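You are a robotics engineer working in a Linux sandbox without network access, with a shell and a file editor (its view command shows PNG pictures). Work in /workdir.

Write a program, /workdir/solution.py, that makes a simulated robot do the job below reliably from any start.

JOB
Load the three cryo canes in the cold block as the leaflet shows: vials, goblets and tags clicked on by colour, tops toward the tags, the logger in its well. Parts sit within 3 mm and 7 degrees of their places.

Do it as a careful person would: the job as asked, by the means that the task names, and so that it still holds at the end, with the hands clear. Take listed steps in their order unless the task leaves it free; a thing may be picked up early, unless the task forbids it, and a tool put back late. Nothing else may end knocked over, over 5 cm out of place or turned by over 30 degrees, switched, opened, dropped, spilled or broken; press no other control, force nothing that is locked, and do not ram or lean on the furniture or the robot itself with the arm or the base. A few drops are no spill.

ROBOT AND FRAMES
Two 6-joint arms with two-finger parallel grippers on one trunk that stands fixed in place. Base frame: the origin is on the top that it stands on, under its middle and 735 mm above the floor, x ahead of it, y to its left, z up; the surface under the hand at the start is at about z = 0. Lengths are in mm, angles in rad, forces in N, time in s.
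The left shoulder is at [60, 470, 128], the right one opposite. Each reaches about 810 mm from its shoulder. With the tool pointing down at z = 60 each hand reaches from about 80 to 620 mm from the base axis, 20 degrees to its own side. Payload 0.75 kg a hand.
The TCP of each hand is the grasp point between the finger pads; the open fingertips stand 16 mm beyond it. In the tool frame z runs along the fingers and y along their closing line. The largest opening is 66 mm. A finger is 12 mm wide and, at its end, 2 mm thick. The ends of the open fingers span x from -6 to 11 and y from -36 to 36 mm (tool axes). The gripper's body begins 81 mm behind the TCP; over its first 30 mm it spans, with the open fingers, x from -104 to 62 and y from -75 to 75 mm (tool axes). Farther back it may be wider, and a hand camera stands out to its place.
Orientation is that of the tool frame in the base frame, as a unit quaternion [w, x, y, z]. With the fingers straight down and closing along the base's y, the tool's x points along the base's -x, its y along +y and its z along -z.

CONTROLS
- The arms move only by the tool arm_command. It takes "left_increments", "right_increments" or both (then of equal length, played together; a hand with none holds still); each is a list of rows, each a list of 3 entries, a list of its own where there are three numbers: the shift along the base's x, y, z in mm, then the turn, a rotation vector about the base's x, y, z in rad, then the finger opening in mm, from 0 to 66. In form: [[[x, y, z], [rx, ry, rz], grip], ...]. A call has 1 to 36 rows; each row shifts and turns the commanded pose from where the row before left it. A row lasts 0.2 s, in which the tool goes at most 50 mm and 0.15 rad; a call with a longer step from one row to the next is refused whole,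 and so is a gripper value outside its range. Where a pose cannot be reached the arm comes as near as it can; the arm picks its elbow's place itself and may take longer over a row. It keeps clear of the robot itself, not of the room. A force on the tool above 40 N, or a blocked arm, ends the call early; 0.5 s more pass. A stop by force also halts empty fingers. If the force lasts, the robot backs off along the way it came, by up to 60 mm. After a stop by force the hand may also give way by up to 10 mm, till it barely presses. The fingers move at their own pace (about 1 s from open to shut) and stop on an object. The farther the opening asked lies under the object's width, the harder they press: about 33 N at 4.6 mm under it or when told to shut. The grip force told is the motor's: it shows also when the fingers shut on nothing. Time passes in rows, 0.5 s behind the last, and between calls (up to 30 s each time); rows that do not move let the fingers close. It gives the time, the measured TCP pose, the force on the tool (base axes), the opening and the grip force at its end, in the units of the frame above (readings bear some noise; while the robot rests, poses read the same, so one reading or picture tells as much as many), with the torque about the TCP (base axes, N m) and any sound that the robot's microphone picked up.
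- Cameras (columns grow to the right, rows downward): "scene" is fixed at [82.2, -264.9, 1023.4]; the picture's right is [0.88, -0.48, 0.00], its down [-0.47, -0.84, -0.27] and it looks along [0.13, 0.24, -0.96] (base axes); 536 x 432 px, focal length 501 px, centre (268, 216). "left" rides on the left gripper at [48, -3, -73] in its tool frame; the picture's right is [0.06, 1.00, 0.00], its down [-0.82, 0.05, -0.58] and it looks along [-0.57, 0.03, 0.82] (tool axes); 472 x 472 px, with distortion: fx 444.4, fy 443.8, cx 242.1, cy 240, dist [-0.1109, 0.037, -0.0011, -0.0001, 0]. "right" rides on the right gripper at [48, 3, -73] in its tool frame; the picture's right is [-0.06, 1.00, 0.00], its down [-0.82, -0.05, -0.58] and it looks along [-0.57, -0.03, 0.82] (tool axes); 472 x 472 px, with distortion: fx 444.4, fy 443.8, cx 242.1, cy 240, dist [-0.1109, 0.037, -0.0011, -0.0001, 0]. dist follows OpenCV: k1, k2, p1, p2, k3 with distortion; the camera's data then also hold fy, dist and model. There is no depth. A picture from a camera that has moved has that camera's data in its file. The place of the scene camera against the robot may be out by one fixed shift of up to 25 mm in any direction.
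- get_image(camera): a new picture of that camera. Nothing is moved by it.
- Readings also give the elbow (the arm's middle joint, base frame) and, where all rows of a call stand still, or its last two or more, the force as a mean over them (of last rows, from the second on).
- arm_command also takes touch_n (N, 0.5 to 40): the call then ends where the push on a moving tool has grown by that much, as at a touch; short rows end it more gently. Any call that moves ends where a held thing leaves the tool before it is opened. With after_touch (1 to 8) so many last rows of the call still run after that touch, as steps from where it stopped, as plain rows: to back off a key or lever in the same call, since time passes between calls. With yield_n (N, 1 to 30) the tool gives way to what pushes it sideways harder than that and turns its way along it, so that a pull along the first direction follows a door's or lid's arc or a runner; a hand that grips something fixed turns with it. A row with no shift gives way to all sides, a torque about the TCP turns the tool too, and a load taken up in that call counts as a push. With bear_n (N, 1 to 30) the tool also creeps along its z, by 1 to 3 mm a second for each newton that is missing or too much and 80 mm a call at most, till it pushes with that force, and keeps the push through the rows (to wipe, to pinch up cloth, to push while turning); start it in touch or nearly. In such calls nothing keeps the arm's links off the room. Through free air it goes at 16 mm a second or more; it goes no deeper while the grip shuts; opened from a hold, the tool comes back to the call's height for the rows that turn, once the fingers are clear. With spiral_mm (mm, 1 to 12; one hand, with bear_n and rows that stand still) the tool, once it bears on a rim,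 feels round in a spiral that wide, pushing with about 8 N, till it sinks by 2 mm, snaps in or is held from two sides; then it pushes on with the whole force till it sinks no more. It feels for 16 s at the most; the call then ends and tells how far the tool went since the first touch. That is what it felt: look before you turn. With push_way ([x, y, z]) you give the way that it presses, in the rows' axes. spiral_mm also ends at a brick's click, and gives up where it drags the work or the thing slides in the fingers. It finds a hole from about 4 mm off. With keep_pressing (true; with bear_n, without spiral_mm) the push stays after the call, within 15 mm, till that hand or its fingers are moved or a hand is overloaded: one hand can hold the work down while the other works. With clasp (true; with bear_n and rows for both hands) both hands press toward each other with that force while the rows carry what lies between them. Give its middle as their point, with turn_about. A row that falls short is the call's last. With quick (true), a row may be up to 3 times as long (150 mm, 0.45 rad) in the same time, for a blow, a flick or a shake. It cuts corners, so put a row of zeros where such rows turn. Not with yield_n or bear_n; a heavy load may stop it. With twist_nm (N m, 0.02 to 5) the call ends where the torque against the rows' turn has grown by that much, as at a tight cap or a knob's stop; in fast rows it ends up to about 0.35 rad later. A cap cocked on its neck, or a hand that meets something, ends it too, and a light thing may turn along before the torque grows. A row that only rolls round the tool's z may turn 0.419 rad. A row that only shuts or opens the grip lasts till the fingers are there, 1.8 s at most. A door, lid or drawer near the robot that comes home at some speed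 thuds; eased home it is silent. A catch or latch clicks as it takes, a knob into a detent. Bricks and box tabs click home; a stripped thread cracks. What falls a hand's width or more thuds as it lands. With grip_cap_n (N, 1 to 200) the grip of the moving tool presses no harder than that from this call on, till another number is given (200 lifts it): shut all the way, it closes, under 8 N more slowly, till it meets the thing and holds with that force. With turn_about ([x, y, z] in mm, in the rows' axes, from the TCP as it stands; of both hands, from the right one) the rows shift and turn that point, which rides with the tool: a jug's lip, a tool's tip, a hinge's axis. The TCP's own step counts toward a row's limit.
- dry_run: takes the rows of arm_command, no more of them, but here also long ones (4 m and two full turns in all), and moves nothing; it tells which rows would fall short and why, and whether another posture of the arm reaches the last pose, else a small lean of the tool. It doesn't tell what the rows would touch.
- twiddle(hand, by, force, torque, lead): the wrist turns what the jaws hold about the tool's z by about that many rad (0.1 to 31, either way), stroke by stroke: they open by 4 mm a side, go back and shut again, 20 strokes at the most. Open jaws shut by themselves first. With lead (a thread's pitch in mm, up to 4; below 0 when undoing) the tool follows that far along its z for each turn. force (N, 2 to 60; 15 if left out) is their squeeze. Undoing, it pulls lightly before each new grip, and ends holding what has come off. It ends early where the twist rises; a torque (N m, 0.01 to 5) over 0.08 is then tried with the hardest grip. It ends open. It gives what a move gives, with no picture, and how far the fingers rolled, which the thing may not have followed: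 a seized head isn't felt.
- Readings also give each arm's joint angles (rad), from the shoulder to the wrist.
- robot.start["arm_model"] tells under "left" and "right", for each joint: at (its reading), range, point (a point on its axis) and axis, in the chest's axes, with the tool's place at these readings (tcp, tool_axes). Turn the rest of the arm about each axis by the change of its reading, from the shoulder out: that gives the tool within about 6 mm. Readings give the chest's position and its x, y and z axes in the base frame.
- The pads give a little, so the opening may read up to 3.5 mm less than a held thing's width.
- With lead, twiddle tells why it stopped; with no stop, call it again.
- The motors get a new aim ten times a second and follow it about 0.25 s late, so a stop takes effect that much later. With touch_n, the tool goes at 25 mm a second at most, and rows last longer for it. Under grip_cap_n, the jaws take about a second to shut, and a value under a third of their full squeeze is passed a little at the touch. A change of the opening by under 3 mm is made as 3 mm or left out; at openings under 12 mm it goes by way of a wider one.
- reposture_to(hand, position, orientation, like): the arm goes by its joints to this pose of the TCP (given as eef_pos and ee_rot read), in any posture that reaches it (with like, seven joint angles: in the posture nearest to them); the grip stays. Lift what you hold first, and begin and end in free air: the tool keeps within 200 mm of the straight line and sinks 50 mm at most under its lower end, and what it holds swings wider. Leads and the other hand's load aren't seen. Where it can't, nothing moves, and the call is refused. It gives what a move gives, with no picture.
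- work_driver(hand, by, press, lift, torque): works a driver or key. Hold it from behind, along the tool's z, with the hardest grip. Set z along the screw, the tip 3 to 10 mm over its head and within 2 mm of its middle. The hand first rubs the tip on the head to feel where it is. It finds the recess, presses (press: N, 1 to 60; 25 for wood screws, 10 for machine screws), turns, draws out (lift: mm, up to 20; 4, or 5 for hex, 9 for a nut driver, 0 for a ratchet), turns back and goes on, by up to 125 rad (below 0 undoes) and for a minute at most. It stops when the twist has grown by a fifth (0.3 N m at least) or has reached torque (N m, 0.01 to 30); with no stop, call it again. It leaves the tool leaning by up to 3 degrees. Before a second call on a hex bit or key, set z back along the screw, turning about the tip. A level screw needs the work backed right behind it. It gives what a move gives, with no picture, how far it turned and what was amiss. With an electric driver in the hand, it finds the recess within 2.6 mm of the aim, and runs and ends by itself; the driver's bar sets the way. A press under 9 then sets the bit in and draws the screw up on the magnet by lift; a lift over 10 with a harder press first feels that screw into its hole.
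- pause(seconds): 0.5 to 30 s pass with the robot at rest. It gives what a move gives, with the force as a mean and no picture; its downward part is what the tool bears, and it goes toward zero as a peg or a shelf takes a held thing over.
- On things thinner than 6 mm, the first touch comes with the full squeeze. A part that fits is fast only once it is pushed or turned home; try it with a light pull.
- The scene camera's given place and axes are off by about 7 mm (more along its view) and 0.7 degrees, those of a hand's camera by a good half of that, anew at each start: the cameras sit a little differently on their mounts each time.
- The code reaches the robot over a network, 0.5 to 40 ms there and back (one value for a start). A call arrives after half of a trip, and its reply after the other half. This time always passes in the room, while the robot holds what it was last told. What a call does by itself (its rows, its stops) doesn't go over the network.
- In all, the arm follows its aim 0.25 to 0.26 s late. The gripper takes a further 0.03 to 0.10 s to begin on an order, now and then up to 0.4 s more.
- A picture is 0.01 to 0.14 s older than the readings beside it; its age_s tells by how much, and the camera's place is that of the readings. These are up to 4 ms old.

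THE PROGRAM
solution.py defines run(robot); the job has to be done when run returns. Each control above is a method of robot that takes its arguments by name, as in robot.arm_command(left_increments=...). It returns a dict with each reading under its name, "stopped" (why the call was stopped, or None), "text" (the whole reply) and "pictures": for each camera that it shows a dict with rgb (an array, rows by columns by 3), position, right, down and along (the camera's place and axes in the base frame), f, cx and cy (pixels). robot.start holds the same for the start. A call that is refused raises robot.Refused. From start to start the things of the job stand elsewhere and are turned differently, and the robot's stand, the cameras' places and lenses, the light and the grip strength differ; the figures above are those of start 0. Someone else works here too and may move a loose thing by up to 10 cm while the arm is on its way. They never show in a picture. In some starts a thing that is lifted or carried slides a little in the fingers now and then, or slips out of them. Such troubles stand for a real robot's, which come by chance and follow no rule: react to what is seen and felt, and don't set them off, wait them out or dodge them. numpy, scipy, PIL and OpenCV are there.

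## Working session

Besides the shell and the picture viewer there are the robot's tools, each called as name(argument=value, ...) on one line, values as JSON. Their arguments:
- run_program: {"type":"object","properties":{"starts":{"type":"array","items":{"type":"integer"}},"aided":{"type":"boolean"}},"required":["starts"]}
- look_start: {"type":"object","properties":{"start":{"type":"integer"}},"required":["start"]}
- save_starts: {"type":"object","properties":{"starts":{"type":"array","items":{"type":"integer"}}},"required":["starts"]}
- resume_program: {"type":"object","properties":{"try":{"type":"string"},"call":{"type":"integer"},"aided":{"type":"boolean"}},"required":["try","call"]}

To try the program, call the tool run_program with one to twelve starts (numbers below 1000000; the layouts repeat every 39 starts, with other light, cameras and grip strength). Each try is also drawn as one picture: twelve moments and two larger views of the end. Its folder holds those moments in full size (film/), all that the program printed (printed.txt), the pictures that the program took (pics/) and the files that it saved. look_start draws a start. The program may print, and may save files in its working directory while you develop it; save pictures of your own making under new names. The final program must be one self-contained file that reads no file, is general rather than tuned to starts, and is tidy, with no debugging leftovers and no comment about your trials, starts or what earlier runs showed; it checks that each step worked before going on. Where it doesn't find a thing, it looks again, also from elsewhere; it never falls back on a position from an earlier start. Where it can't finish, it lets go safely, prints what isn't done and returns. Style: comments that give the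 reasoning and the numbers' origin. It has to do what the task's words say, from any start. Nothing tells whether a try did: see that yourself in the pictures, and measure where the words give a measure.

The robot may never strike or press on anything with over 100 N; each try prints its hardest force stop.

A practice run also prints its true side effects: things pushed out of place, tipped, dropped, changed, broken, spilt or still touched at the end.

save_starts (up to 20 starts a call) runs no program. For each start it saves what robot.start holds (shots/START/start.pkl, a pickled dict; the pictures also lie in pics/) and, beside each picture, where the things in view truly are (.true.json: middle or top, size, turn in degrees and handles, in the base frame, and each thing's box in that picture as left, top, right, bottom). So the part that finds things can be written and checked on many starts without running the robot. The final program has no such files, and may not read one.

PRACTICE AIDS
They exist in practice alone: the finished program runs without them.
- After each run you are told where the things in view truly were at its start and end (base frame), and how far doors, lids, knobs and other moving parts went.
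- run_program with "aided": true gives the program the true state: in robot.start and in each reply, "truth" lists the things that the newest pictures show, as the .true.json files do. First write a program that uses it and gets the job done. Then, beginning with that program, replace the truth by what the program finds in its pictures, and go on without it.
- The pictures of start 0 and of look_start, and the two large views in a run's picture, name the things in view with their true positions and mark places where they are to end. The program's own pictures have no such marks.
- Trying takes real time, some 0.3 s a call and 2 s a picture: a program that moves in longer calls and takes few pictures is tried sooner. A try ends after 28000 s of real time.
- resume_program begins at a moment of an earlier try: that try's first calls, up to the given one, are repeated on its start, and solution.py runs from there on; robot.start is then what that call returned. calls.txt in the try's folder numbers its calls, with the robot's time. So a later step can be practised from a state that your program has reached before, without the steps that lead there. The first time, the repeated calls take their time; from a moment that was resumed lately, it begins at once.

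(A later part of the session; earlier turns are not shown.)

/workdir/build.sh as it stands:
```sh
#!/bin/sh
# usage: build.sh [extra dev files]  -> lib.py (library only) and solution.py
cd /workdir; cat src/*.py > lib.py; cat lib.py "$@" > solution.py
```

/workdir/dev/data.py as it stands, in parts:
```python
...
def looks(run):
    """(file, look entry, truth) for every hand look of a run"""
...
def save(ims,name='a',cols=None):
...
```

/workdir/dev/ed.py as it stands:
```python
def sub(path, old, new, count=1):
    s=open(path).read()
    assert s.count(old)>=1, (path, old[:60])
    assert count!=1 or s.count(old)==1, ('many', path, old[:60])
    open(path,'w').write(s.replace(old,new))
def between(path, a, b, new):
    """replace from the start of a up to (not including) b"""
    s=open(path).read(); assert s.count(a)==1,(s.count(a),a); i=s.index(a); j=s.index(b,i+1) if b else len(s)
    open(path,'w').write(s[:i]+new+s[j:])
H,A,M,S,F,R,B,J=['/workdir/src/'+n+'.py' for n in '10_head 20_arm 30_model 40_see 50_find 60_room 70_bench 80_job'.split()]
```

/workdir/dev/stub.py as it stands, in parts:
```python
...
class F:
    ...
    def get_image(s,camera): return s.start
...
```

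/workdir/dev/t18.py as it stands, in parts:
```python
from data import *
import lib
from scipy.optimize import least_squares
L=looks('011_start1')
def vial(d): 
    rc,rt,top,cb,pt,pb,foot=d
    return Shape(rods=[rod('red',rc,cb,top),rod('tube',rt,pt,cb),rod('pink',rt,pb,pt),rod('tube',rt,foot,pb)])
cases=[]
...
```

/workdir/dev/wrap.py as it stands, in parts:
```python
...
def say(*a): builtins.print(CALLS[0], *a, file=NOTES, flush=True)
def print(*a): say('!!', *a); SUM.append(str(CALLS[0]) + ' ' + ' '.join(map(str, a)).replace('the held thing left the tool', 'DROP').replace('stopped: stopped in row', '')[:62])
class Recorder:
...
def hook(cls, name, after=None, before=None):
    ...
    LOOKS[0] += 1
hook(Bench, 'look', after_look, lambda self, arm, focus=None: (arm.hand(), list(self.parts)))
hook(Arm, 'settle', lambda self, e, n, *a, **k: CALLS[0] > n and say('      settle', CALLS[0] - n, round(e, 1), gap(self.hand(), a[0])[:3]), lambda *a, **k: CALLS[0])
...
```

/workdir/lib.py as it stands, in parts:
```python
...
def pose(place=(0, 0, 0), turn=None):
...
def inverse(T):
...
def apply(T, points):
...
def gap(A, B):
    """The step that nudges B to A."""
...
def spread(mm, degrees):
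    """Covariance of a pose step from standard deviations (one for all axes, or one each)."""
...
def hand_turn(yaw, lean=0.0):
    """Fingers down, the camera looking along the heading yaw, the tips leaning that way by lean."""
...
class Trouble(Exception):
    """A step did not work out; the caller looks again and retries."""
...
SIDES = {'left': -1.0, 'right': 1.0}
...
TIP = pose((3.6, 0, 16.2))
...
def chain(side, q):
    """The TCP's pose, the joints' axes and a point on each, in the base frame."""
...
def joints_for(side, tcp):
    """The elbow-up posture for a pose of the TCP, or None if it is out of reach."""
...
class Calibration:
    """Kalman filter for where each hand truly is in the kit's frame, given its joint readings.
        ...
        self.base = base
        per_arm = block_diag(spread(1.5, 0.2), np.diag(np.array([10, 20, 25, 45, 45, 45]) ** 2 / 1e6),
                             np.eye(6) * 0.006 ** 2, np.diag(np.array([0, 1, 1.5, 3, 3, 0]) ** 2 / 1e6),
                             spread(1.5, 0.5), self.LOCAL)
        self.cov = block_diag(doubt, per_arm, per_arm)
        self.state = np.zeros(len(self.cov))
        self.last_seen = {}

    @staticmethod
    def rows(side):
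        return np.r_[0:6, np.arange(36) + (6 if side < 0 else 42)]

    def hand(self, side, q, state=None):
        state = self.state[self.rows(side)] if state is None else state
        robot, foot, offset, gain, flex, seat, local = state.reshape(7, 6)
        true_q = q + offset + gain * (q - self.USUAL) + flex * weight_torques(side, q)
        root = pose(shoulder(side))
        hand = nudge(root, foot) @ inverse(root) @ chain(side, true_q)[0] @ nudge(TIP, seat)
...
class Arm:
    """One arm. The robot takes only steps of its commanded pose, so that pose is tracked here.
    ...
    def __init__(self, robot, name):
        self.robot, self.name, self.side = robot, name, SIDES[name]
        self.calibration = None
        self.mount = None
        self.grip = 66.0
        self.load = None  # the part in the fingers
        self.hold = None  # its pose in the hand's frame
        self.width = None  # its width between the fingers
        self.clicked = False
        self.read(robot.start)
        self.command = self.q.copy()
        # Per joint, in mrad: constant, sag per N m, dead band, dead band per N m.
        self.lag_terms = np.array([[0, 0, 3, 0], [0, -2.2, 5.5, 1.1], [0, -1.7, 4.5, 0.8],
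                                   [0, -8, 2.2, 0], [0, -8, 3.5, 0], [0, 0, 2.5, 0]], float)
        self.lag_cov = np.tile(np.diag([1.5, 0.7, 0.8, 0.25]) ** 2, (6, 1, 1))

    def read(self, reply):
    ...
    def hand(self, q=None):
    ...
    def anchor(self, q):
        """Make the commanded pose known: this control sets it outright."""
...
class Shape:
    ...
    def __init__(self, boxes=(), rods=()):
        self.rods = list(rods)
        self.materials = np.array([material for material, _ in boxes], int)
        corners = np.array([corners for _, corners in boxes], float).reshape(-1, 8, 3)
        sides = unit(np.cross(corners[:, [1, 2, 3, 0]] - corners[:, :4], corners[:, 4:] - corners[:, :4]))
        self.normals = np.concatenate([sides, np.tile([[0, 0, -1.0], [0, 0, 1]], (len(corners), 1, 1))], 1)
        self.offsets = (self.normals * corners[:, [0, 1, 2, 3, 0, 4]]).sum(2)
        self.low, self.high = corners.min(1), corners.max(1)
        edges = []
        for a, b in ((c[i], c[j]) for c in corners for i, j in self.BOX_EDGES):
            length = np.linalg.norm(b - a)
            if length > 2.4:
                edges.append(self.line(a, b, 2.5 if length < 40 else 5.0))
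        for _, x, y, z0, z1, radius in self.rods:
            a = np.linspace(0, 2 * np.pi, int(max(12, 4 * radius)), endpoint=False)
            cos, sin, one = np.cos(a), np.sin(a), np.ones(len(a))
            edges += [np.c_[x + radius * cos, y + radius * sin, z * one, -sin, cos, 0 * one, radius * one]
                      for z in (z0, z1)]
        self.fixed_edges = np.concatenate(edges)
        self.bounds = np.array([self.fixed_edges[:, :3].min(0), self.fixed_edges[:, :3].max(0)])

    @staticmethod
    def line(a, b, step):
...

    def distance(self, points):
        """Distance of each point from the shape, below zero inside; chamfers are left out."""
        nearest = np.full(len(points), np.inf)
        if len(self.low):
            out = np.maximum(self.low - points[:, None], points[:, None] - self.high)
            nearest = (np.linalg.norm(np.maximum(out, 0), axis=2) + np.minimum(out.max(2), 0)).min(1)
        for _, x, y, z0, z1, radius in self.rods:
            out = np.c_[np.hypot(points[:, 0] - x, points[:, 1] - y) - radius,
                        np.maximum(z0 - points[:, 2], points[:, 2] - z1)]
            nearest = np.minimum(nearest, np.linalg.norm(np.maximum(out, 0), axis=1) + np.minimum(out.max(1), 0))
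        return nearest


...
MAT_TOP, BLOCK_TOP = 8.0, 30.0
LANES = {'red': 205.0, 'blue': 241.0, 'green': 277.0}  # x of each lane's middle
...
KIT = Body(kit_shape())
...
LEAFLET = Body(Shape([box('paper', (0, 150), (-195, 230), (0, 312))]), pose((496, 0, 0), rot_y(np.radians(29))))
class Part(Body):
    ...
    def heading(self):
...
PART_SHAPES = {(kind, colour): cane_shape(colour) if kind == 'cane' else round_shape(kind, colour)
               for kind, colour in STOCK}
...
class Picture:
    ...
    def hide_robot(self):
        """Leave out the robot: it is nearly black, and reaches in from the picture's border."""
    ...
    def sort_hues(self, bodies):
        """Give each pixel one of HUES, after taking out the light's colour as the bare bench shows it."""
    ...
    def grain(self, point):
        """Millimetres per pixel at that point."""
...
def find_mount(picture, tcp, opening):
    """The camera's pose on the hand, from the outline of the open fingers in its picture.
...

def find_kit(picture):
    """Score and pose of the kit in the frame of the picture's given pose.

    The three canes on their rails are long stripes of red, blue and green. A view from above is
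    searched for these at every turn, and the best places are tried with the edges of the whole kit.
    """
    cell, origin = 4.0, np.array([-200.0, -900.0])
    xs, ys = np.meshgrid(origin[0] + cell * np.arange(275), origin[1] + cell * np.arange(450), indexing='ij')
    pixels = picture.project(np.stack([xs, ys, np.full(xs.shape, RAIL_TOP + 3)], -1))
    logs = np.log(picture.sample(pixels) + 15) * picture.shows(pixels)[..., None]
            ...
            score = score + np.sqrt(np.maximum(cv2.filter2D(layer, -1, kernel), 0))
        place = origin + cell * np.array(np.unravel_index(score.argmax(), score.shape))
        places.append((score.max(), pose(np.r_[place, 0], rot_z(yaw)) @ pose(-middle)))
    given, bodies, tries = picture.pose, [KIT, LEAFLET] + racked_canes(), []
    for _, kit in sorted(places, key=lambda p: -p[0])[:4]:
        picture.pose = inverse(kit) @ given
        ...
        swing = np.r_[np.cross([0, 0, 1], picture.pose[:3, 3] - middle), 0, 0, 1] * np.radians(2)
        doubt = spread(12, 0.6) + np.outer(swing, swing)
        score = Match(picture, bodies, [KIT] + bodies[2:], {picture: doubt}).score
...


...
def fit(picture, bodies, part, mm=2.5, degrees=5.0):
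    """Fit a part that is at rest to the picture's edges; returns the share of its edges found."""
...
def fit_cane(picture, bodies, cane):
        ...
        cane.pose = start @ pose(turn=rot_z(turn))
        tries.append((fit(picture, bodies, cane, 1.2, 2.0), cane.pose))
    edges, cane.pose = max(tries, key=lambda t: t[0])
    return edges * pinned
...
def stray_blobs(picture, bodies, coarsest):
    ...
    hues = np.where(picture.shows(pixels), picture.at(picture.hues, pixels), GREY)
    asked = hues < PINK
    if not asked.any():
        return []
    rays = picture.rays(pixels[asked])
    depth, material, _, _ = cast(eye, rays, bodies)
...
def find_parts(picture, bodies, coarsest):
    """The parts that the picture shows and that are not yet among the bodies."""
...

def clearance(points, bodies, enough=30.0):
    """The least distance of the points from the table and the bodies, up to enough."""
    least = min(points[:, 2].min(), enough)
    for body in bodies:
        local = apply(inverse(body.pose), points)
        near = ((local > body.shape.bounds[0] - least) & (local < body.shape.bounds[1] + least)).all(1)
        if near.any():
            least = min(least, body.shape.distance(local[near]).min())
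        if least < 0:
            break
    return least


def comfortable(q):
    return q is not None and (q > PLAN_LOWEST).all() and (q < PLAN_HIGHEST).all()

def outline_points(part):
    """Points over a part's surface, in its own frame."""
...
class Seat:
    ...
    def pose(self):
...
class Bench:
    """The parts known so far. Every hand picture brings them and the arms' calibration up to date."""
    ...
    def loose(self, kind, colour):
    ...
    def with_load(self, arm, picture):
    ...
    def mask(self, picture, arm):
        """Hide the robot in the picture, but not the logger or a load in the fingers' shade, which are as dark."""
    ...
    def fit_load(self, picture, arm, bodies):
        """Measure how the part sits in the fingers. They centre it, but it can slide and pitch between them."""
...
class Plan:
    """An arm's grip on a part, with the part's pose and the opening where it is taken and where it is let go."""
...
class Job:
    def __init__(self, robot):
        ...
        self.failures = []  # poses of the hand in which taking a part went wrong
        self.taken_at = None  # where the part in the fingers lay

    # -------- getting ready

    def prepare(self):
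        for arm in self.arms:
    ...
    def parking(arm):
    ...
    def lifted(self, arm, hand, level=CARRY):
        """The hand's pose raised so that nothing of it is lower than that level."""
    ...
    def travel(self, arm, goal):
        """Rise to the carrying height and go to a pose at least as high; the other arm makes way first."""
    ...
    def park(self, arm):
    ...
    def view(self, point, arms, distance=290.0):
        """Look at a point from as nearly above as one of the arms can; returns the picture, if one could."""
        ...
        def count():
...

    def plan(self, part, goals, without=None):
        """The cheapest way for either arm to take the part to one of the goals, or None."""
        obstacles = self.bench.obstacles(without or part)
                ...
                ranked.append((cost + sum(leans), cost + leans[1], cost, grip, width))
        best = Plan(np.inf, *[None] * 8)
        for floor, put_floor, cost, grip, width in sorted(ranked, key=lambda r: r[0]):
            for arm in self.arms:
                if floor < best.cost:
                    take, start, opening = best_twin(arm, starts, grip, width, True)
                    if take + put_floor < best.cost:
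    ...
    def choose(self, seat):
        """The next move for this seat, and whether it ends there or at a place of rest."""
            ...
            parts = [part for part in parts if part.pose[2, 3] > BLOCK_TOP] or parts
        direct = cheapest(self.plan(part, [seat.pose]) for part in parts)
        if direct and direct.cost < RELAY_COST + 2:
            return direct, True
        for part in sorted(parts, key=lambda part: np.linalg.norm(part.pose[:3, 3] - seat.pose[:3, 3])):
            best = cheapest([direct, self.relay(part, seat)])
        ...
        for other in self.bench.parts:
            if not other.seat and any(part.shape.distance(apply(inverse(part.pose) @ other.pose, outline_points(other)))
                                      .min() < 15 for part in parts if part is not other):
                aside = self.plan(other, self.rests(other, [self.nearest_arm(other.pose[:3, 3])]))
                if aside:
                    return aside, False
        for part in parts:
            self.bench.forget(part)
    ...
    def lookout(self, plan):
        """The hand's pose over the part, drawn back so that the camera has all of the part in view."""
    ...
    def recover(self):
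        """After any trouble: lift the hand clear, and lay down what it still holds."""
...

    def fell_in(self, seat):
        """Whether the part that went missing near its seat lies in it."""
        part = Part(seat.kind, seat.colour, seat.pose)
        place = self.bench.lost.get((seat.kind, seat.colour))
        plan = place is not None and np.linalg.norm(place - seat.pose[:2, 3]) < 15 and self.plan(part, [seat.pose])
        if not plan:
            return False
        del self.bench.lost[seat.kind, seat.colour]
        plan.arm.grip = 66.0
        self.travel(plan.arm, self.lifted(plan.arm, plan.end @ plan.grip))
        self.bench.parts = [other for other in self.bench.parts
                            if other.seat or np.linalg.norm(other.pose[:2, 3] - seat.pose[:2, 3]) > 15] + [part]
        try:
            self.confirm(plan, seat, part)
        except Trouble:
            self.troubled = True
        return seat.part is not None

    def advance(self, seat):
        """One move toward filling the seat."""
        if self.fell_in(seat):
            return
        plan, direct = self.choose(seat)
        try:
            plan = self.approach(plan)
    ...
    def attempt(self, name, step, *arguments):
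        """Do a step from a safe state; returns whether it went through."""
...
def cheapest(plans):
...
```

```bash
cd /workdir/dev; export OMP_NUM_THREADS=1 OPENBLAS_NUM_THREADS=1; cat > t31.py <<'E'
from data import *
import time
for s in range(int(sys.argv[1]),39,2):
    class R: start=pickle.load(open(f'/workdir/shots/{s}/start.pkl','rb'))
    out=[]
    for n in SIDES:
        a=Arm(R,n); p=Picture(R.start['pictures'][n]); out.append(find_mount(p,chain(a.side,a.q)[0],a.opening)[0])
    p=Picture(R.start['pictures']['scene']); p.hide_robot(); sc,kit=find_kit(p)
    print(s,np.round(out,2),round(sc,2),kit[:2,3].round(),end=' | ',flush=True)
E
python t31.py 0 > /tmp/a0 & python t31.py 1 > /tmp/a1; wait; cat /tmp/a0; echo; cat /tmp/a1
```

```text
0 [1.   0.99] 0.69 [  -7. -102.] | 2 [1.   0.98] 0.71 [  -9. -112.] | 4 [1.   0.98] 0.76 [-8.  9.] | 6 [1.   0.99] 0.91 [ 8. -3.] | 8 [1.   0.99] 0.88 [ -7. -96.] | 10 [1.   0.99] 0.85 [ -2. -81.] | 12 [1. 1.] 0.9 [  16. -190.] | 14 [1. 1.] 0.78 [  -6. -105.] | 16 [1.   0.98] 0.92 [-3. 59.] | 18 [1.   0.99] 0.86 [-20.  11.] | 20 [1.   0.99] 0.75 [-12. -79.] | 22 [1.   0.97] 0.85 [ 4. 49.] | 24 [1. 1.] 0.8 [-7.  5.] | 26 [1.   0.98] 0.92 [-1.  3.] | 28 [1.   0.98] 0.85 [ 8. 46.] | 30 [0.98 0.97] 0.86 [-7. 13.] | 32 [1.   0.99] 0.77 [ 8. 10.] | 34 [1.   0.94] 0.89 [-11.  24.] | 36 [1.   0.99] 0.88 [5. 5.] | 38 [1. 1.] 0.84 [ 1. -5.] | 
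1 [1. 1.] 0.79 [ -0. -16.] | 3 [0.97 0.99] 0.89 [ 4. -2.] | 5 [1. 1.] 0.88 [  3. -11.] | 7 [1. 1.] 0.9 [  -8. -103.] | 9 [1. 1.] 0.84 [-3.  4.] | 11 [1.   0.96] 0.87 [-3. -7.] | 13 [1. 1.] 0.81 [  -2. -103.] | 15 [0.99 0.99] 0.74 [  -5. -110.] | 17 [1.   0.97] 0.89 [18. 43.] | 19 [1.   0.99] 0.9 [  -6. -119.] | 21 [0.95 0.98] 0.86 [ 6. 26.] | 23 [0.99 0.99] 0.9 [-11. -43.] | 25 [1.   0.99] 0.88 [-5. -2.] | 27 [1.   0.98] 0.8 [  -4. -211.] | 29 [1.   0.99] 0.81 [3. 1.] | 31 [1. 1.] 0.81 [-7.  0.] | 33 [1. 1.] 0.85 [  7. -93.] | 35 [1. 1.] 0.85 [-9. 13.] | 37 [1.   0.87] 0.84 [-6.  1.] | 
```

```bash
cd /workdir; PYTHONPATH=dev python - <<'E'
from ed import *
between(J,'    def prepare(self):','    @staticmethod\n    def parking','''    def picture(self, camera):
        return Picture(self.robot.get_image(camera=camera)['pictures'][camera])

    def seat_camera(self, arm):
        """Park the arm, and measure how its camera sits on the hand."""
        tries = [find_mount(Picture(self.robot.start['pictures'][arm.name]), arm.first_tcp, arm.first_opening)]
        arm.anchor(self.parking(arm))
        if tries[0][0] < 0.8:
            tries.append(find_mount(self.picture(arm.name), chain(arm.side, arm.q)[0], arm.opening))
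        arm.mount = max(tries, key=lambda t: t[0])[1]

    def overviews(self):
        """Pictures of the whole bench and the doubt in each camera's turn: the fixed one, then a raised hand's."""
        yield self.picture('scene'), 0.6
        for arm, y in itertools.product(self.arms[::-1], (300, 100)):
            arm.anchor(joints_for(arm.side, pose((300, -arm.side * y, 300), hand_turn(0, np.radians(-25)))))
            picture = self.picture(arm.name)
            picture.pose = chain(arm.side, arm.q)[0] @ TIP @ arm.mount
            arm.anchor(self.parking(arm))
            yield picture, 2.5

    def prepare(self):
        for arm in self.arms:
            self.seat_camera(arm)
        for picture, degrees in self.overviews():
            picture.hide_robot()
            score, kit = find_kit(picture, degrees)
            if score < 0.5:
                continue
            calibration = Calibration(inverse(kit), spread((14, 14, 2), (0.15, 0.15, 0.7)) * (degrees / 0.6))
            self.bench = Bench(self.robot, calibration)
            for arm in self.arms:
                arm.calibration = calibration
            # Each arm first sees its end of the block from well above, which brings it to about 1 mm.
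            views = [[self.view(np.array([x, y, MAT_TOP]), [arm]) for x in (260, 380)]
                     for arm, y in zip(self.arms, (160, -160))]
            if all(any(view and view.located for view in pair) for pair in views):
                return
            self.park(self.busy)
        raise Trouble('it was not found')

''')
sub(A,"""        self.command = self.q.copy()
        # Per joint""","""        self.first_tcp, self.first_opening = chain(self.side, self.q)[0], self.opening
        self.command = self.q.copy()
        # Per joint""")
sub(S,'''def find_kit(picture):
    """Score and pose of the kit in the frame of the picture's given pose.''','''def find_kit(picture, degrees):
    """Score and pose of the kit in the frame of the picture's given pose, whose turn is that much in doubt.''')
sub(S,"doubt = spread(12, 0.6) + np.outer(swing, swing)","doubt = spread(12, degrees) + np.outer(swing, swing)")
between(J,'    def fell_in(self, seat):','    def advance(','''    def fell_in(self, seat):
        """Whether the part that went missing near its seat lies in it."""
        part, place = Part(seat.kind, seat.colour, seat.pose), self.bench.lost.get((seat.kind, seat.colour))
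        if place is None or place is self.probed or np.linalg.norm(place - seat.pose[:2, 3]) > 15:
            return False
        self.bench.parts = [other for other in self.bench.parts if other.seat or other.shape is not part.shape
                            or np.linalg.norm(other.pose[:2, 3] - seat.pose[:2, 3]) > 15]
        plan = self.plan(part, [seat.pose])
        if plan:
            plan.arm.grip = 66.0
            self.travel(plan.arm, self.lifted(plan.arm, plan.end @ plan.grip))
            self.bench.parts.append(part)
            self.attempt(seat, self.confirm, plan, seat, part)
        self.probed = self.bench.lost[seat.kind, seat.colour]
        return seat.part is not None

''')
sub(J,"""        self.taken_at = None  # where the part in the fingers lay
""","""        self.taken_at = None  # where the part in the fingers lay
        self.probed = None  # the last place of a loss for which the seat there has been looked into
""")
sub(J,"""        if self.fell_in(seat):
            return
""","""        if self.fell_in(seat):
            return
        self.recover()
""")
s=open('dev/wrap.py').read()
s=s.replace("def print(*a): say('!!', *a);","""JOB = []; DUMPS = [0]
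class Dump(pickle.Pickler):
    def persistent_id(s, o):
        if isinstance(o, type) and globals().get(o.__name__) is o and o.__module__ == Job.__module__: return ('g', o.__name__)
        if o is KIT or o is LEAFLET: return ('g', 'KIT' if o is KIT else 'LEAFLET')
        if isinstance(o, Recorder): return ('g', None)
        if isinstance(o, Shape): return next((('s', k) for k, v in PART_SHAPES.items() if v is o), None)
        if isinstance(o, dict) and 'pictures' in o: return ('g', None)
def dump():
    DUMPS[0] += 1
    if DUMPS[0] <= 8:
        try: Dump(open(f'state_{CALLS[0]}.pkl', 'wb')).dump(JOB[0])
        except Exception as e: say('dump failed', e)
def print(*a): dump(); say('!!', *a);""")
s=s.replace("hook(Bench, 'look',","hook(Job, '__init__', lambda self, *a: JOB.append(self))\nhook(Bench, 'look',")
open('dev/wrap.py','w').write(s)
open('dev/data.py','a').write('''
import lib
class Load(pickle.Unpickler):
    def persistent_load(s,k): return PART_SHAPES[k[1]] if k[0]=='s' else k[1] and getattr(lib,k[1])
def state(run,n): return Load(open(f'/workdir/runs/{run}/state_{n}.pkl','rb')).load()
''')
E
./build.sh dev/wrap.py; cd dev; export OMP_NUM_THREADS=1 OPENBLAS_NUM_THREADS=1; cat > t32.py <<'E'
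from data import *
import time
class R:
    start=pickle.load(open('/workdir/shots/23/start.pkl','rb'))
def mk(run,k):
    f,e,t=looks(run)[k]
    job=Job(R); cal=Calibration(pose((0,-e['dy'],0)),spread(1,1)); job.bench=Bench(R,cal)
    for a in job.arms: a.calibration=cal; a.mount=e['mount']
    job.bench.parts=[Part(*y[:3]) for y in e['parts']]; job.bench.unseen[:]=False
    for p,y in zip(job.bench.parts,e['parts']):
        for s in job.seats:
            if y[3] and (s.kind,s.colour)==(p.kind,p.colour) and (s.on is None or s.on.part) and np.linalg.norm(s.pose[:3,3]-p.pose[:3,3])<4: s.part=p; p.seat=s; p.host=s.on and s.on.part
    return job
def show(job,seat):
    t=time.process_time()
    try:
        p,d=job.choose(seat); print(seat,p.part,p.part.pose[:3,3].round(),p.arm.name,round(p.cost,1),'direct' if d else p.end[:3,3].round(),p.grip[:3,3],p.width,p.opening,p.release,[round(np.degrees(np.arccos(min(1, -(at @ p.grip)[2, 2])))) for at in (p.start, p.end)],'t',round(time.process_time()-t,1), 'lookout',gap(job.lookout(p),p.start@p.grip)[:3]); return p
    except Trouble as e: print(seat,e,round(time.process_time()-t,1))
if __name__=='__main__':
  for run,k in (('013_start12',61),('013_start23',46),('013_start0',208),('013_start0',38),('013_start5',5),('013_start5',40),('013_start5',100),('013_start5',112)):
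    job=mk(run,k); job.search=lambda k,c: job.bench.loose(k,c)
    seats=[s for s in job.seats if not s.part and job.bench.loose(s.kind,s.colour)]
    for seat in ([s for s in seats if s.kind=='tag'][:1] if k==208 else seats[:1]): show(job,seat)
  for arm in job.arms:
    for y in (300,100): print(joints_for(arm.side, pose((300, -arm.side * y, 300), hand_turn(0, np.radians(-25)))))
E
python t32.py
```

```text
blue vial no. 1 blue vial [231. 374.  14.] left 1.5 direct [-2.78  0.   -0.37] 12.774742123881877 25.77474212388188 25.77474212388188 [7, 8] t 21.1 lookout [-24.04 -11.21  53.21]
red vial no. 5 red vial [489. 322.  11.] left 8.6 direct [-1.04  0.   -0.6 ] 12.774742123881877 25.77474212388188 25.77474212388188 [15, 30] t 21.6 lookout [-36.39   9.62  55.05]
blue tag blue tag [257. 155.  37.] left 83.9 [360. 180.  16.] [-2.22  0.    1.7 ] 15.779720813302633 18.77972081330263 28.77972081330263 [53, 38] t 6.8 lookout [ 0.   0.  33.4]
red vial no. 3 red vial [272. 315.  14.] left 1.5 direct [-2.78  0.   -0.37] 12.774742123881877 25.77474212388188 25.77474212388188 [8, 8] t 7.0 lookout [  4.53 -34.93  53.2 ]
red cane red cane [ 325. -225.   16.] right 0.7 direct [9.5 0.  5.5] 17.1 30.1 30.1 [0, 0] t 0.1 lookout [-12.55  -1.29  42.2 ]
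red vial no. 4 red vial [272. 315.  14.] left 0.6 direct [-2.8  0.  -0. ] 12.774742123881877 25.77474212388188 25.77474212388188 [0, 0] t 1.2 lookout [  1.68 -12.09  52.44]
blue tag blue tag [365. 165.  15.] left 0.3 direct [ 0.   0.  -2.8] 15.779720813302633 28.77972081330263 28.77972081330263 [0, 0] t 0.1 lookout [-10.46   6.27  51.96]
logger logger [434. -30.  30.] right 0.9 direct [0.37 0.   6.22] 18.0 31.0 31.0 [7, 8] t 1.0 lookout [-1.97 -4.89 28.26]
[0.48 0.04 1.34 0.23 2.14 0.57]
[0.85 0.72 0.26 0.49 2.4  1.18]
[0.48 0.04 1.34 0.23 2.14 0.57]
[0.85 0.72 0.26 0.49 2.4  1.18]
```

```bash
cd /workdir/dev; export OMP_NUM_THREADS=1 OPENBLAS_NUM_THREADS=1; cat > t33.py <<'E'
from t32 import *
import cProfile,pstats
for y in (300,130): print(joints_for(1.0, pose((200, -y, 270), hand_turn(0, np.radians(-12)))))
job=mk('013_start12',61); job.search=lambda k,c: job.bench.loose(k,c)
seat=[s for s in job.seats if not s.part and job.bench.loose(s.kind,s.colour)][0]
cProfile.run('show(job,seat)','/tmp/p'); pstats.Stats('/tmp/p').sort_stats('cumtime').print_stats(14)
E
python t33.py | cut -c1-150 | grep -v '^$'
```

```text
[ 0.75 -0.36  1.81  0.15  1.84  0.78]
[1.08 0.1  1.32 0.19 1.82 1.12]
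blue vial no. 1 blue vial [231. 374.  14.] left 1.5 direct [-2.78  0.   -0.37] 12.774742123881877 25.77474212388188 25.77474212388188 [7, 8] t 23.3 lo
Sat Jan  2 23:04:14 2027    /tmp/p
         6018973 function calls (5980727 primitive calls) in 23.570 seconds
   Ordered by: cumulative time
   List reduced from 233 to 14 due to restriction <14>
   ncalls  tottime  percall  cumtime  percall filename:lineno(function)
        1    0.000    0.000   23.570   23.570 {built-in method builtins.exec}
        1    0.000    0.000   23.570   23.570 <string>:1(<module>)
        1    0.000    0.000   23.570   23.570 /workdir/dev/t32.py:14(show)
        1    0.000    0.000   23.564   23.564 /workdir/lib.py:1789(choose)
        1    0.000    0.000   23.564   23.564 /workdir/lib.py:2085(cheapest)
  38246/9    0.043    0.000   23.564    2.618 {built-in method builtins.min}
        6    0.000    0.000   23.564    3.927 /workdir/lib.py:2086(<genexpr>)
        6    0.001    0.000   23.564    3.927 /workdir/lib.py:1795(<genexpr>)
        5    0.020    0.004   23.563    4.713 /workdir/lib.py:1717(plan)
     2098    0.044    0.000   23.135    0.011 /workdir/lib.py:1724(best_twin)
     2098    0.040    0.000   22.984    0.011 /workdir/lib.py:1686(pose_cost)
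    10232    2.078    0.000   19.778    0.002 /workdir/lib.py:1226(clearance)
     3355    0.032    0.000   19.752    0.006 /workdir/lib.py:1688(crowding)
    10528    3.986    0.000   13.380    0.001 /workdir/lib.py:522(distance)
```

```bash
cd /workdir; PYTHONPATH=dev python - <<'E'
from ed import *
between(M,'    def distance(self, points):','        for _, x, y, z0, z1, radius in self.rods:\n            out =','''    def distance(self, points, enough):
        """Distance of each point from the shape, up to enough and below zero inside; chamfers are left out."""
        nearest = np.full(len(points), float(enough))
        near = ((self.low < points.max(0) + enough) & (self.high > points.min(0) - enough)).all(1)
        if near.any():
            out = np.maximum(self.low[near] - points[:, None], points[:, None] - self.high[near])
            nearest = (np.linalg.norm(np.maximum(out, 0), axis=2) + np.minimum(out.max(2), 0)).min(1, initial=enough)
''')
sub(M,"""self.fixed_edges[:, :3].max(0)])
""","""self.fixed_edges[:, :3].max(0)])
        self.reach = np.linalg.norm(np.abs(self.bounds).max(0))
""")
between(R,'def clearance(','def comfortable','''def clearance(points, bodies, enough=30.0):
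    """The least distance of the points from the table and the bodies, up to enough."""
    low, high = points.min(0), points.max(0)
    least = min(low[2], enough)
    for body in bodies:
        origin = body.pose[:3, 3]
        if least >= 0 and np.linalg.norm(origin - np.clip(origin, low, high)) < body.shape.reach + least:
            local = (points - origin) @ body.pose[:3, :3]
            near = ((local > body.shape.bounds[0] - least) & (local < body.shape.bounds[1] + least)).all(1)
            if near.any():
                least = body.shape.distance(local[near], least).min()
    return least


''')
sub(J,"""            if not other.seat and any(part.shape.distance(apply(inverse(part.pose) @ other.pose, outline_points(other)))
                                      .min() < 15 for part in parts if part is not other):
""","""            # It is looked at from below, so that the table does not count.
            points = apply(other.pose, outline_points(other))
            if not other.seat and any(part.shape.distance(apply(inverse(part.pose), points), 15).min() < 15
                                      for part in parts if part is not other):
""".replace("            # It is looked at from below, so that the table does not count.\n",""))
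sub(J,'''    def plan(self, part, goals, without=None):
        """The cheapest way for either arm to take the part to one of the goals, or None."""''','''    def plan(self, part, goals, without=None, limit=np.inf):
        """A cheap way for either arm to take the part to one of the goals, or None if there is none under limit."""''')
sub(J,"best = Plan(np.inf, *[None] * 8)","best = Plan(limit, *[None] * 8)")
sub(J,"                if floor < best.cost:\n                    take","                if floor + 0.5 < best.cost:\n                    take")
sub(J,"""        direct = cheapest(self.plan(part, [seat.pose]) for part in parts)
""","""        parts.sort(key=lambda part: np.linalg.norm(part.pose[:3, 3] - seat.pose[:3, 3]))
        direct = None
        for part in parts:
            direct = self.plan(part, [seat.pose], limit=direct.cost if direct else np.inf) or direct
""")
sub(J,"for part in sorted(parts, key=lambda part: np.linalg.norm(part.pose[:3, 3] - seat.pose[:3, 3])):","for part in parts:")
sub(J,"""(300, 100)):
            arm.anchor(joints_for(arm.side, pose((300, -arm.side * y, 300), hand_turn(0, np.radians(-25)))))""","""(300, 130)):
            arm.anchor(joints_for(arm.side, pose((200, -arm.side * y, 270), hand_turn(0, np.radians(-12)))))""")
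E
./build.sh dev/wrap.py; cd dev; export OMP_NUM_THREADS=1 OPENBLAS_NUM_THREADS=1; python t32.py | head -8 | sed 's/\(\.[0-9][0-9]\)[0-9]*/\1/g'
```

```text
blue vial no. 1 blue vial [231. 374.  14.] left 1.5 direct [-2.78  0.   -0.37] 12.77 25.77 25.77 [7, 8] t 4.5 lookout [-24.04 -11.21  53.21]
red vial no. 5 red vial [489. 322.  11.] left 8.6 direct [-1.04  0.   -0.6 ] 12.77 25.77 25.77 [15, 30] t 5.2 lookout [-36.39   9.62  55.05]
blue tag blue tag [257. 155.  37.] left 83.9 [360. 180.  16.] [-2.22  0.    1.7 ] 15.77 18.77 28.77 [53, 38] t 3.9 lookout [ 0.   0.  33.4]
red vial no. 3 red vial [272. 315.  14.] left 1.5 direct [-2.78  0.   -0.37] 12.77 25.77 25.77 [8, 8] t 0.7 lookout [  4.53 -34.93  53.2 ]
red cane red cane [ 325. -225.   16.] right 0.7 direct [9.5 0.  5.5] 17.1 30.1 30.1 [0, 0] t 0.0 lookout [-12.55  -1.29  42.2 ]
red vial no. 4 red vial [272. 315.  14.] left 0.6 direct [-2.8  0.  -0. ] 12.77 25.77 25.77 [0, 0] t 0.2 lookout [  1.68 -12.09  52.44]
blue tag blue tag [365. 165.  15.] left 0.3 direct [ 0.   0.  -2.8] 15.77 28.77 28.77 [0, 0] t 0.0 lookout [-10.46   6.27  51.96]
logger logger [434. -30.  30.] right 0.9 direct [0.37 0.   6.22] 18.0 31.0 31.0 [7, 8] t 0.2 lookout [-1.97 -4.89 28.26]
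```

```bash
cd /workdir/dev; export OMP_NUM_THREADS=1 OPENBLAS_NUM_THREADS=1; cat > t34.py <<'E'
from data import *
import time
# cane re-detection with each cane left out, and shift test
for run,ks in (('013_start16',(2,3,6)),('013_start0',(2,3,5,6,7)),('013_start3',(2,3)),('013_start12',(2,3))):
    L=looks(run)
    for k in ks:
        f,e,t=L[k]; p=picture(f,e); P=[Part(*y[:3]) for y in e['parts']]
        if e['load']: continue
        p.sort_hues([KIT,LEAFLET]+P)
        for colour in LANES:
            others=[q for q in P if not (q.colour==colour and q.kind in('cane','tag'))]
            t0=time.time(); found=find_parts(p,[KIT,LEAFLET]+others,1.0)
            tr=[np.array(x['centre'])-[0,e['dy'],6] for x in t if x['name']==colour+' cane']
            print(run[4:],k,colour,np.round(tr[0]) if tr else None,[(str(q),q.pose[:3,3].round(1).tolist(),round(np.degrees(q.heading()))) for q in found],round(time.time()-t0,1))
# tag in the fingers
L=looks('013_start0'); hold=None
for k in (194,195,196,197,198):
    f,e,t=L[k]; p=picture(f,e); P=[Part(*y[:3]) for y in e['parts']]
    class A: pass
    a=A(); a.load=Part(*e['load']); a.mount=e['mount']; a.width=15.8; a.opening=e['opening']
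    a.hold=inverse(p.pose@inverse(a.mount))@a.load.pose if hold is None else hold
    b=Bench(None,None); b.parts=P; b.mask(p,a); b.fit_load(p,a,b.with_load(a,p)); hold=a.hold
    print(k,round(p.load_score,2),hold[:3,3],np.degrees(np.arcsin(hold[:3,2])))
E
python t34.py
```

```text
start16 2 red [ 325. -225.   16.] [('red cane', [325.0, -225.0, 16.0], 0)] 1.2
start16 2 blue [ 325. -265.   16.] [('blue cane', [325.1, -265.1, 16.0], 0)] 0.5
start16 2 green [ 325. -185.   16.] [('green cane', [325.1, -185.1, 15.8], 0)] 0.4
start16 3 red [ 325. -225.   16.] [('red cane', [324.9, -225.0, 16.2], 0)] 1.1
start16 3 blue [ 325. -265.   16.] [('blue cane', [324.9, -265.0, 16.0], 0)] 0.7
start16 3 green [ 325. -185.   16.] [('green cane', [324.8, -185.1, 15.9], 0)] 0.8
start16 6 red [ 326. -224.   16.] [('red cane', [326.4, -224.5, 16.4], 1)] 1.9
start16 6 blue [ 325. -265.   16.] [('blue cane', [325.0, -265.1, 16.4], 0), ('red tag', [194.9, -225.8, 15.9], 158)] 1.5
start16 6 green [ 325. -185.   16.] [('green cane', [325.1, -185.1, 16.1], 0), ('red tag', [194.9, -225.8, 15.9], 159)] 1.4
start0 2 red [ 325. -225.   16.] [('red cane', [325.0, -225.0, 16.2], 0)] 2.5
start0 2 blue [ 325. -265.   16.] [('blue cane', [325.0, -265.0, 16.1], 0)] 0.5
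start0 2 green [ 325. -185.   16.] [('green cane', [325.1, -185.0, 16.0], 0)] 0.6
start0 3 red [ 325. -225.   16.] [('red cane', [309.4, -225.1, 15.9], 180), ('red tag', [462.4, -225.3, 15.9], -79)] 1.3
start0 3 blue [ 325. -265.   16.] [] 0.4
start0 3 green [ 325. -185.   16.] [('green cane', [325.1, -185.1, 16.0], 0)] 0.4
start0 5 red [ 325. -225.   16.] [] 0.4
start0 5 blue [ 325. -265.   16.] [] 1.4
start0 5 green [ 325. -185.   16.] [] 0.8
start3 2 red [ 325. -225.   16.] [('red cane', [325.0, -225.0, 16.1], 0)] 1.2
start3 2 blue [ 325. -265.   16.] [('blue cane', [325.0, -265.0, 16.1], 0)] 0.4
start3 2 green [ 325. -185.   16.] [('green cane', [325.1, -185.1, 15.8], 0)] 0.4
start3 3 red [ 325. -225.   16.] [('red vial', [409.5, -225.1, 22.0], -170), ('red tag', [400.1, -223.7, 31.9], -131)] 2.5
start3 3 blue [ 325. -265.   16.] [] 0.4
start3 3 green [ 325. -185.   16.] [('green cane', [325.1, -185.0, 15.9], 0)] 0.4
start12 2 red [ 325. -225.   16.] [('red cane', [325.0, -225.0, 16.1], 0)] 0.6
start12 2 blue [ 325. -265.   16.] [] 0.3
start12 2 green [ 325. -185.   16.] [('green cane', [325.1, -185.0, 15.9], 0)] 0.4
start12 3 red [ 325. -225.   16.] [('red cane', [325.0, -225.0, 16.2], 0)] 0.5
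start12 3 blue [ 325. -265.   16.] [('blue cane', [325.0, -264.9, 16.2], 0)] 0.4
start12 3 green [ 325. -185.   16.] [('green cane', [325.0, -185.1, 16.0], 0)] 0.4
194 0.6 [-0.78  0.1  -3.27] [  0.37   0.22 -89.57]
195 0.62 [-0.81  0.09 -3.06] [  0.3    0.32 -89.57]
196 0.61 [-0.81  0.09 -3.1 ] [  0.25   0.32 -89.59]
197 0.74 [-0.84  0.06 -3.09] [ -0.03   0.23 -89.77]
198 0.7 [-0.93  0.06 -2.87] [ -0.07   0.12 -89.86]
```

```bash
cd /workdir/dev; export OMP_NUM_THREADS=1 OPENBLAS_NUM_THREADS=1; cat > t35.py <<'E'
from data import *
COL=np.array([[255,0,0],[0,0,255],[0,200,0],[255,255,0],[255,150,200],[0,0,0],[128,128,128]],np.uint8)
ims=[];hs=[]
for a in sys.argv[1:]:
    w=a.split(':'); f,e,t=looks('0'+w[0].replace('_','_start'))[int(w[1])]; p=picture(f,e); P=[Part(*y[:3]) for y in e['parts']]
    p.sort_hues([KIT,LEAFLET]+P); h=COL[p.hues]; h[p.hidden]=40
    ims.append(cv2.resize(p.rgb,(400,400),interpolation=cv2.INTER_AREA)); hs.append(cv2.resize(h,(400,400),interpolation=cv2.INTER_AREA))
save(ims+hs,cols=len(ims))
E
python t35.py 13_0:3 13_3:3 13_12:2
```

```text
(no output)
```

View /workdir/v/a.png

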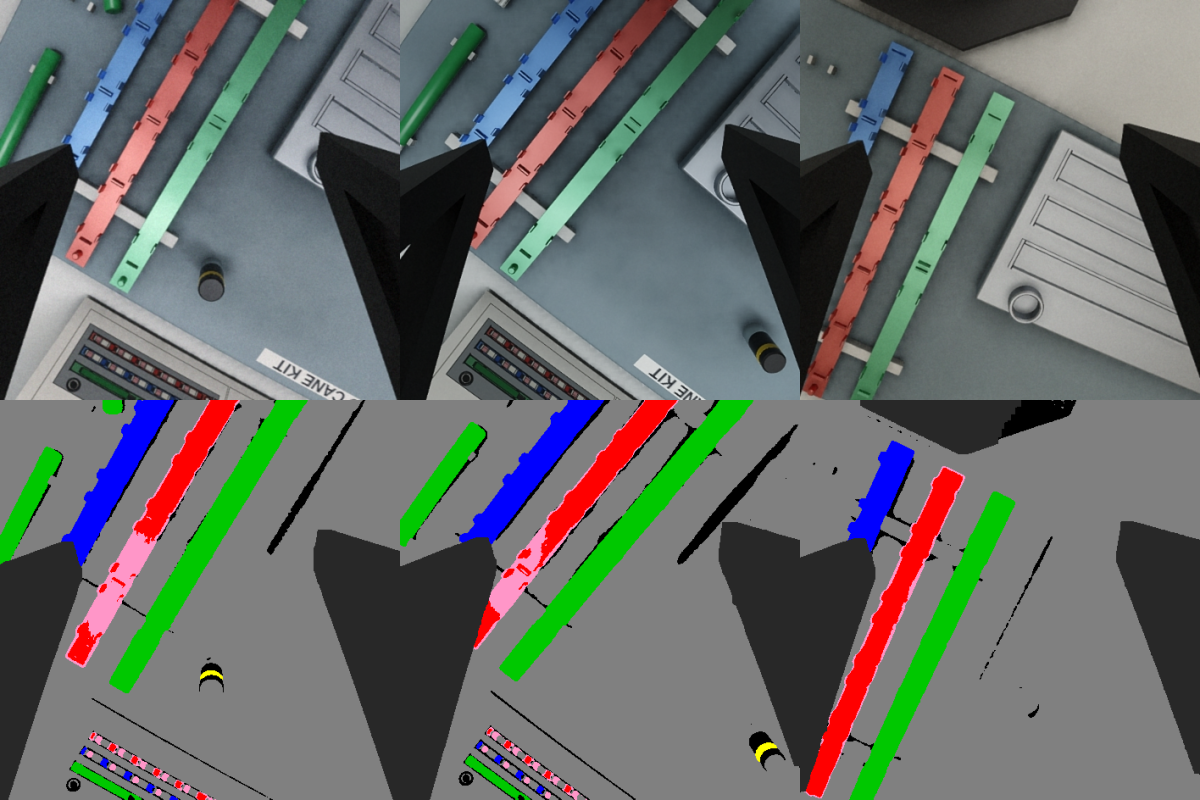

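```bash
cd /workdir; PYTHONPATH=dev python - <<'E'
from ed import *
sub(F,"""    asked = hues < PINK
    if not asked.any():
        return []
""","""    # Glare pales stretches of the red cane to pink; a vial's pink is far smaller.
    _, labels, stats, _ = cv2.connectedComponentsWithStats(((hues == RED) | (hues == PINK)).astype(np.uint8))
    large = stats[:, cv2.CC_STAT_AREA] * (step * picture.grain(np.r_[eye[:2], MAT_TOP])) ** 2 > 1200
    if not any(body.shape is PART_SHAPES['cane', 'red'] for body in bodies):
        hues[(hues == PINK) & large[labels]] = RED
    asked = hues < PINK
    if not asked.any():
        return []
""")
sub(F,"""        tries.append((fit(picture, bodies, cane, 1.2, 2.0), cane.pose))
""","""        edges = fit(picture, bodies, cane, 1.2, 2.0)
        tries.append((edges * (abs((inverse(start) @ cane.pose)[0, 3]) < 5), cane.pose))
""")
E
./build.sh dev/wrap.py; cd dev; export OMP_NUM_THREADS=1 OPENBLAS_NUM_THREADS=1; python t34.py | grep " red "
```

```text
start16 2 red [ 325. -225.   16.] [('red cane', [325.0, -225.0, 16.0], 0)] 0.5
start16 3 red [ 325. -225.   16.] [('red cane', [324.9, -225.0, 16.2], 0)] 0.9
start16 6 red [ 326. -224.   16.] [('red cane', [326.4, -224.5, 16.4], 1)] 0.7
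start0 2 red [ 325. -225.   16.] [('red cane', [325.0, -225.0, 16.2], 0)] 0.7
start0 3 red [ 325. -225.   16.] [('red cane', [325.0, -225.0, 16.3], 0)] 0.6
start0 5 red [ 325. -225.   16.] [] 0.5
start3 2 red [ 325. -225.   16.] [('red cane', [325.0, -225.0, 16.1], 0)] 0.4
start3 3 red [ 325. -225.   16.] [] 0.6
start12 2 red [ 325. -225.   16.] [('red cane', [325.0, -225.0, 16.1], 0)] 0.6
start12 3 red [ 325. -225.   16.] [('red cane', [325.0, -225.0, 16.2], 0)] 0.6
```

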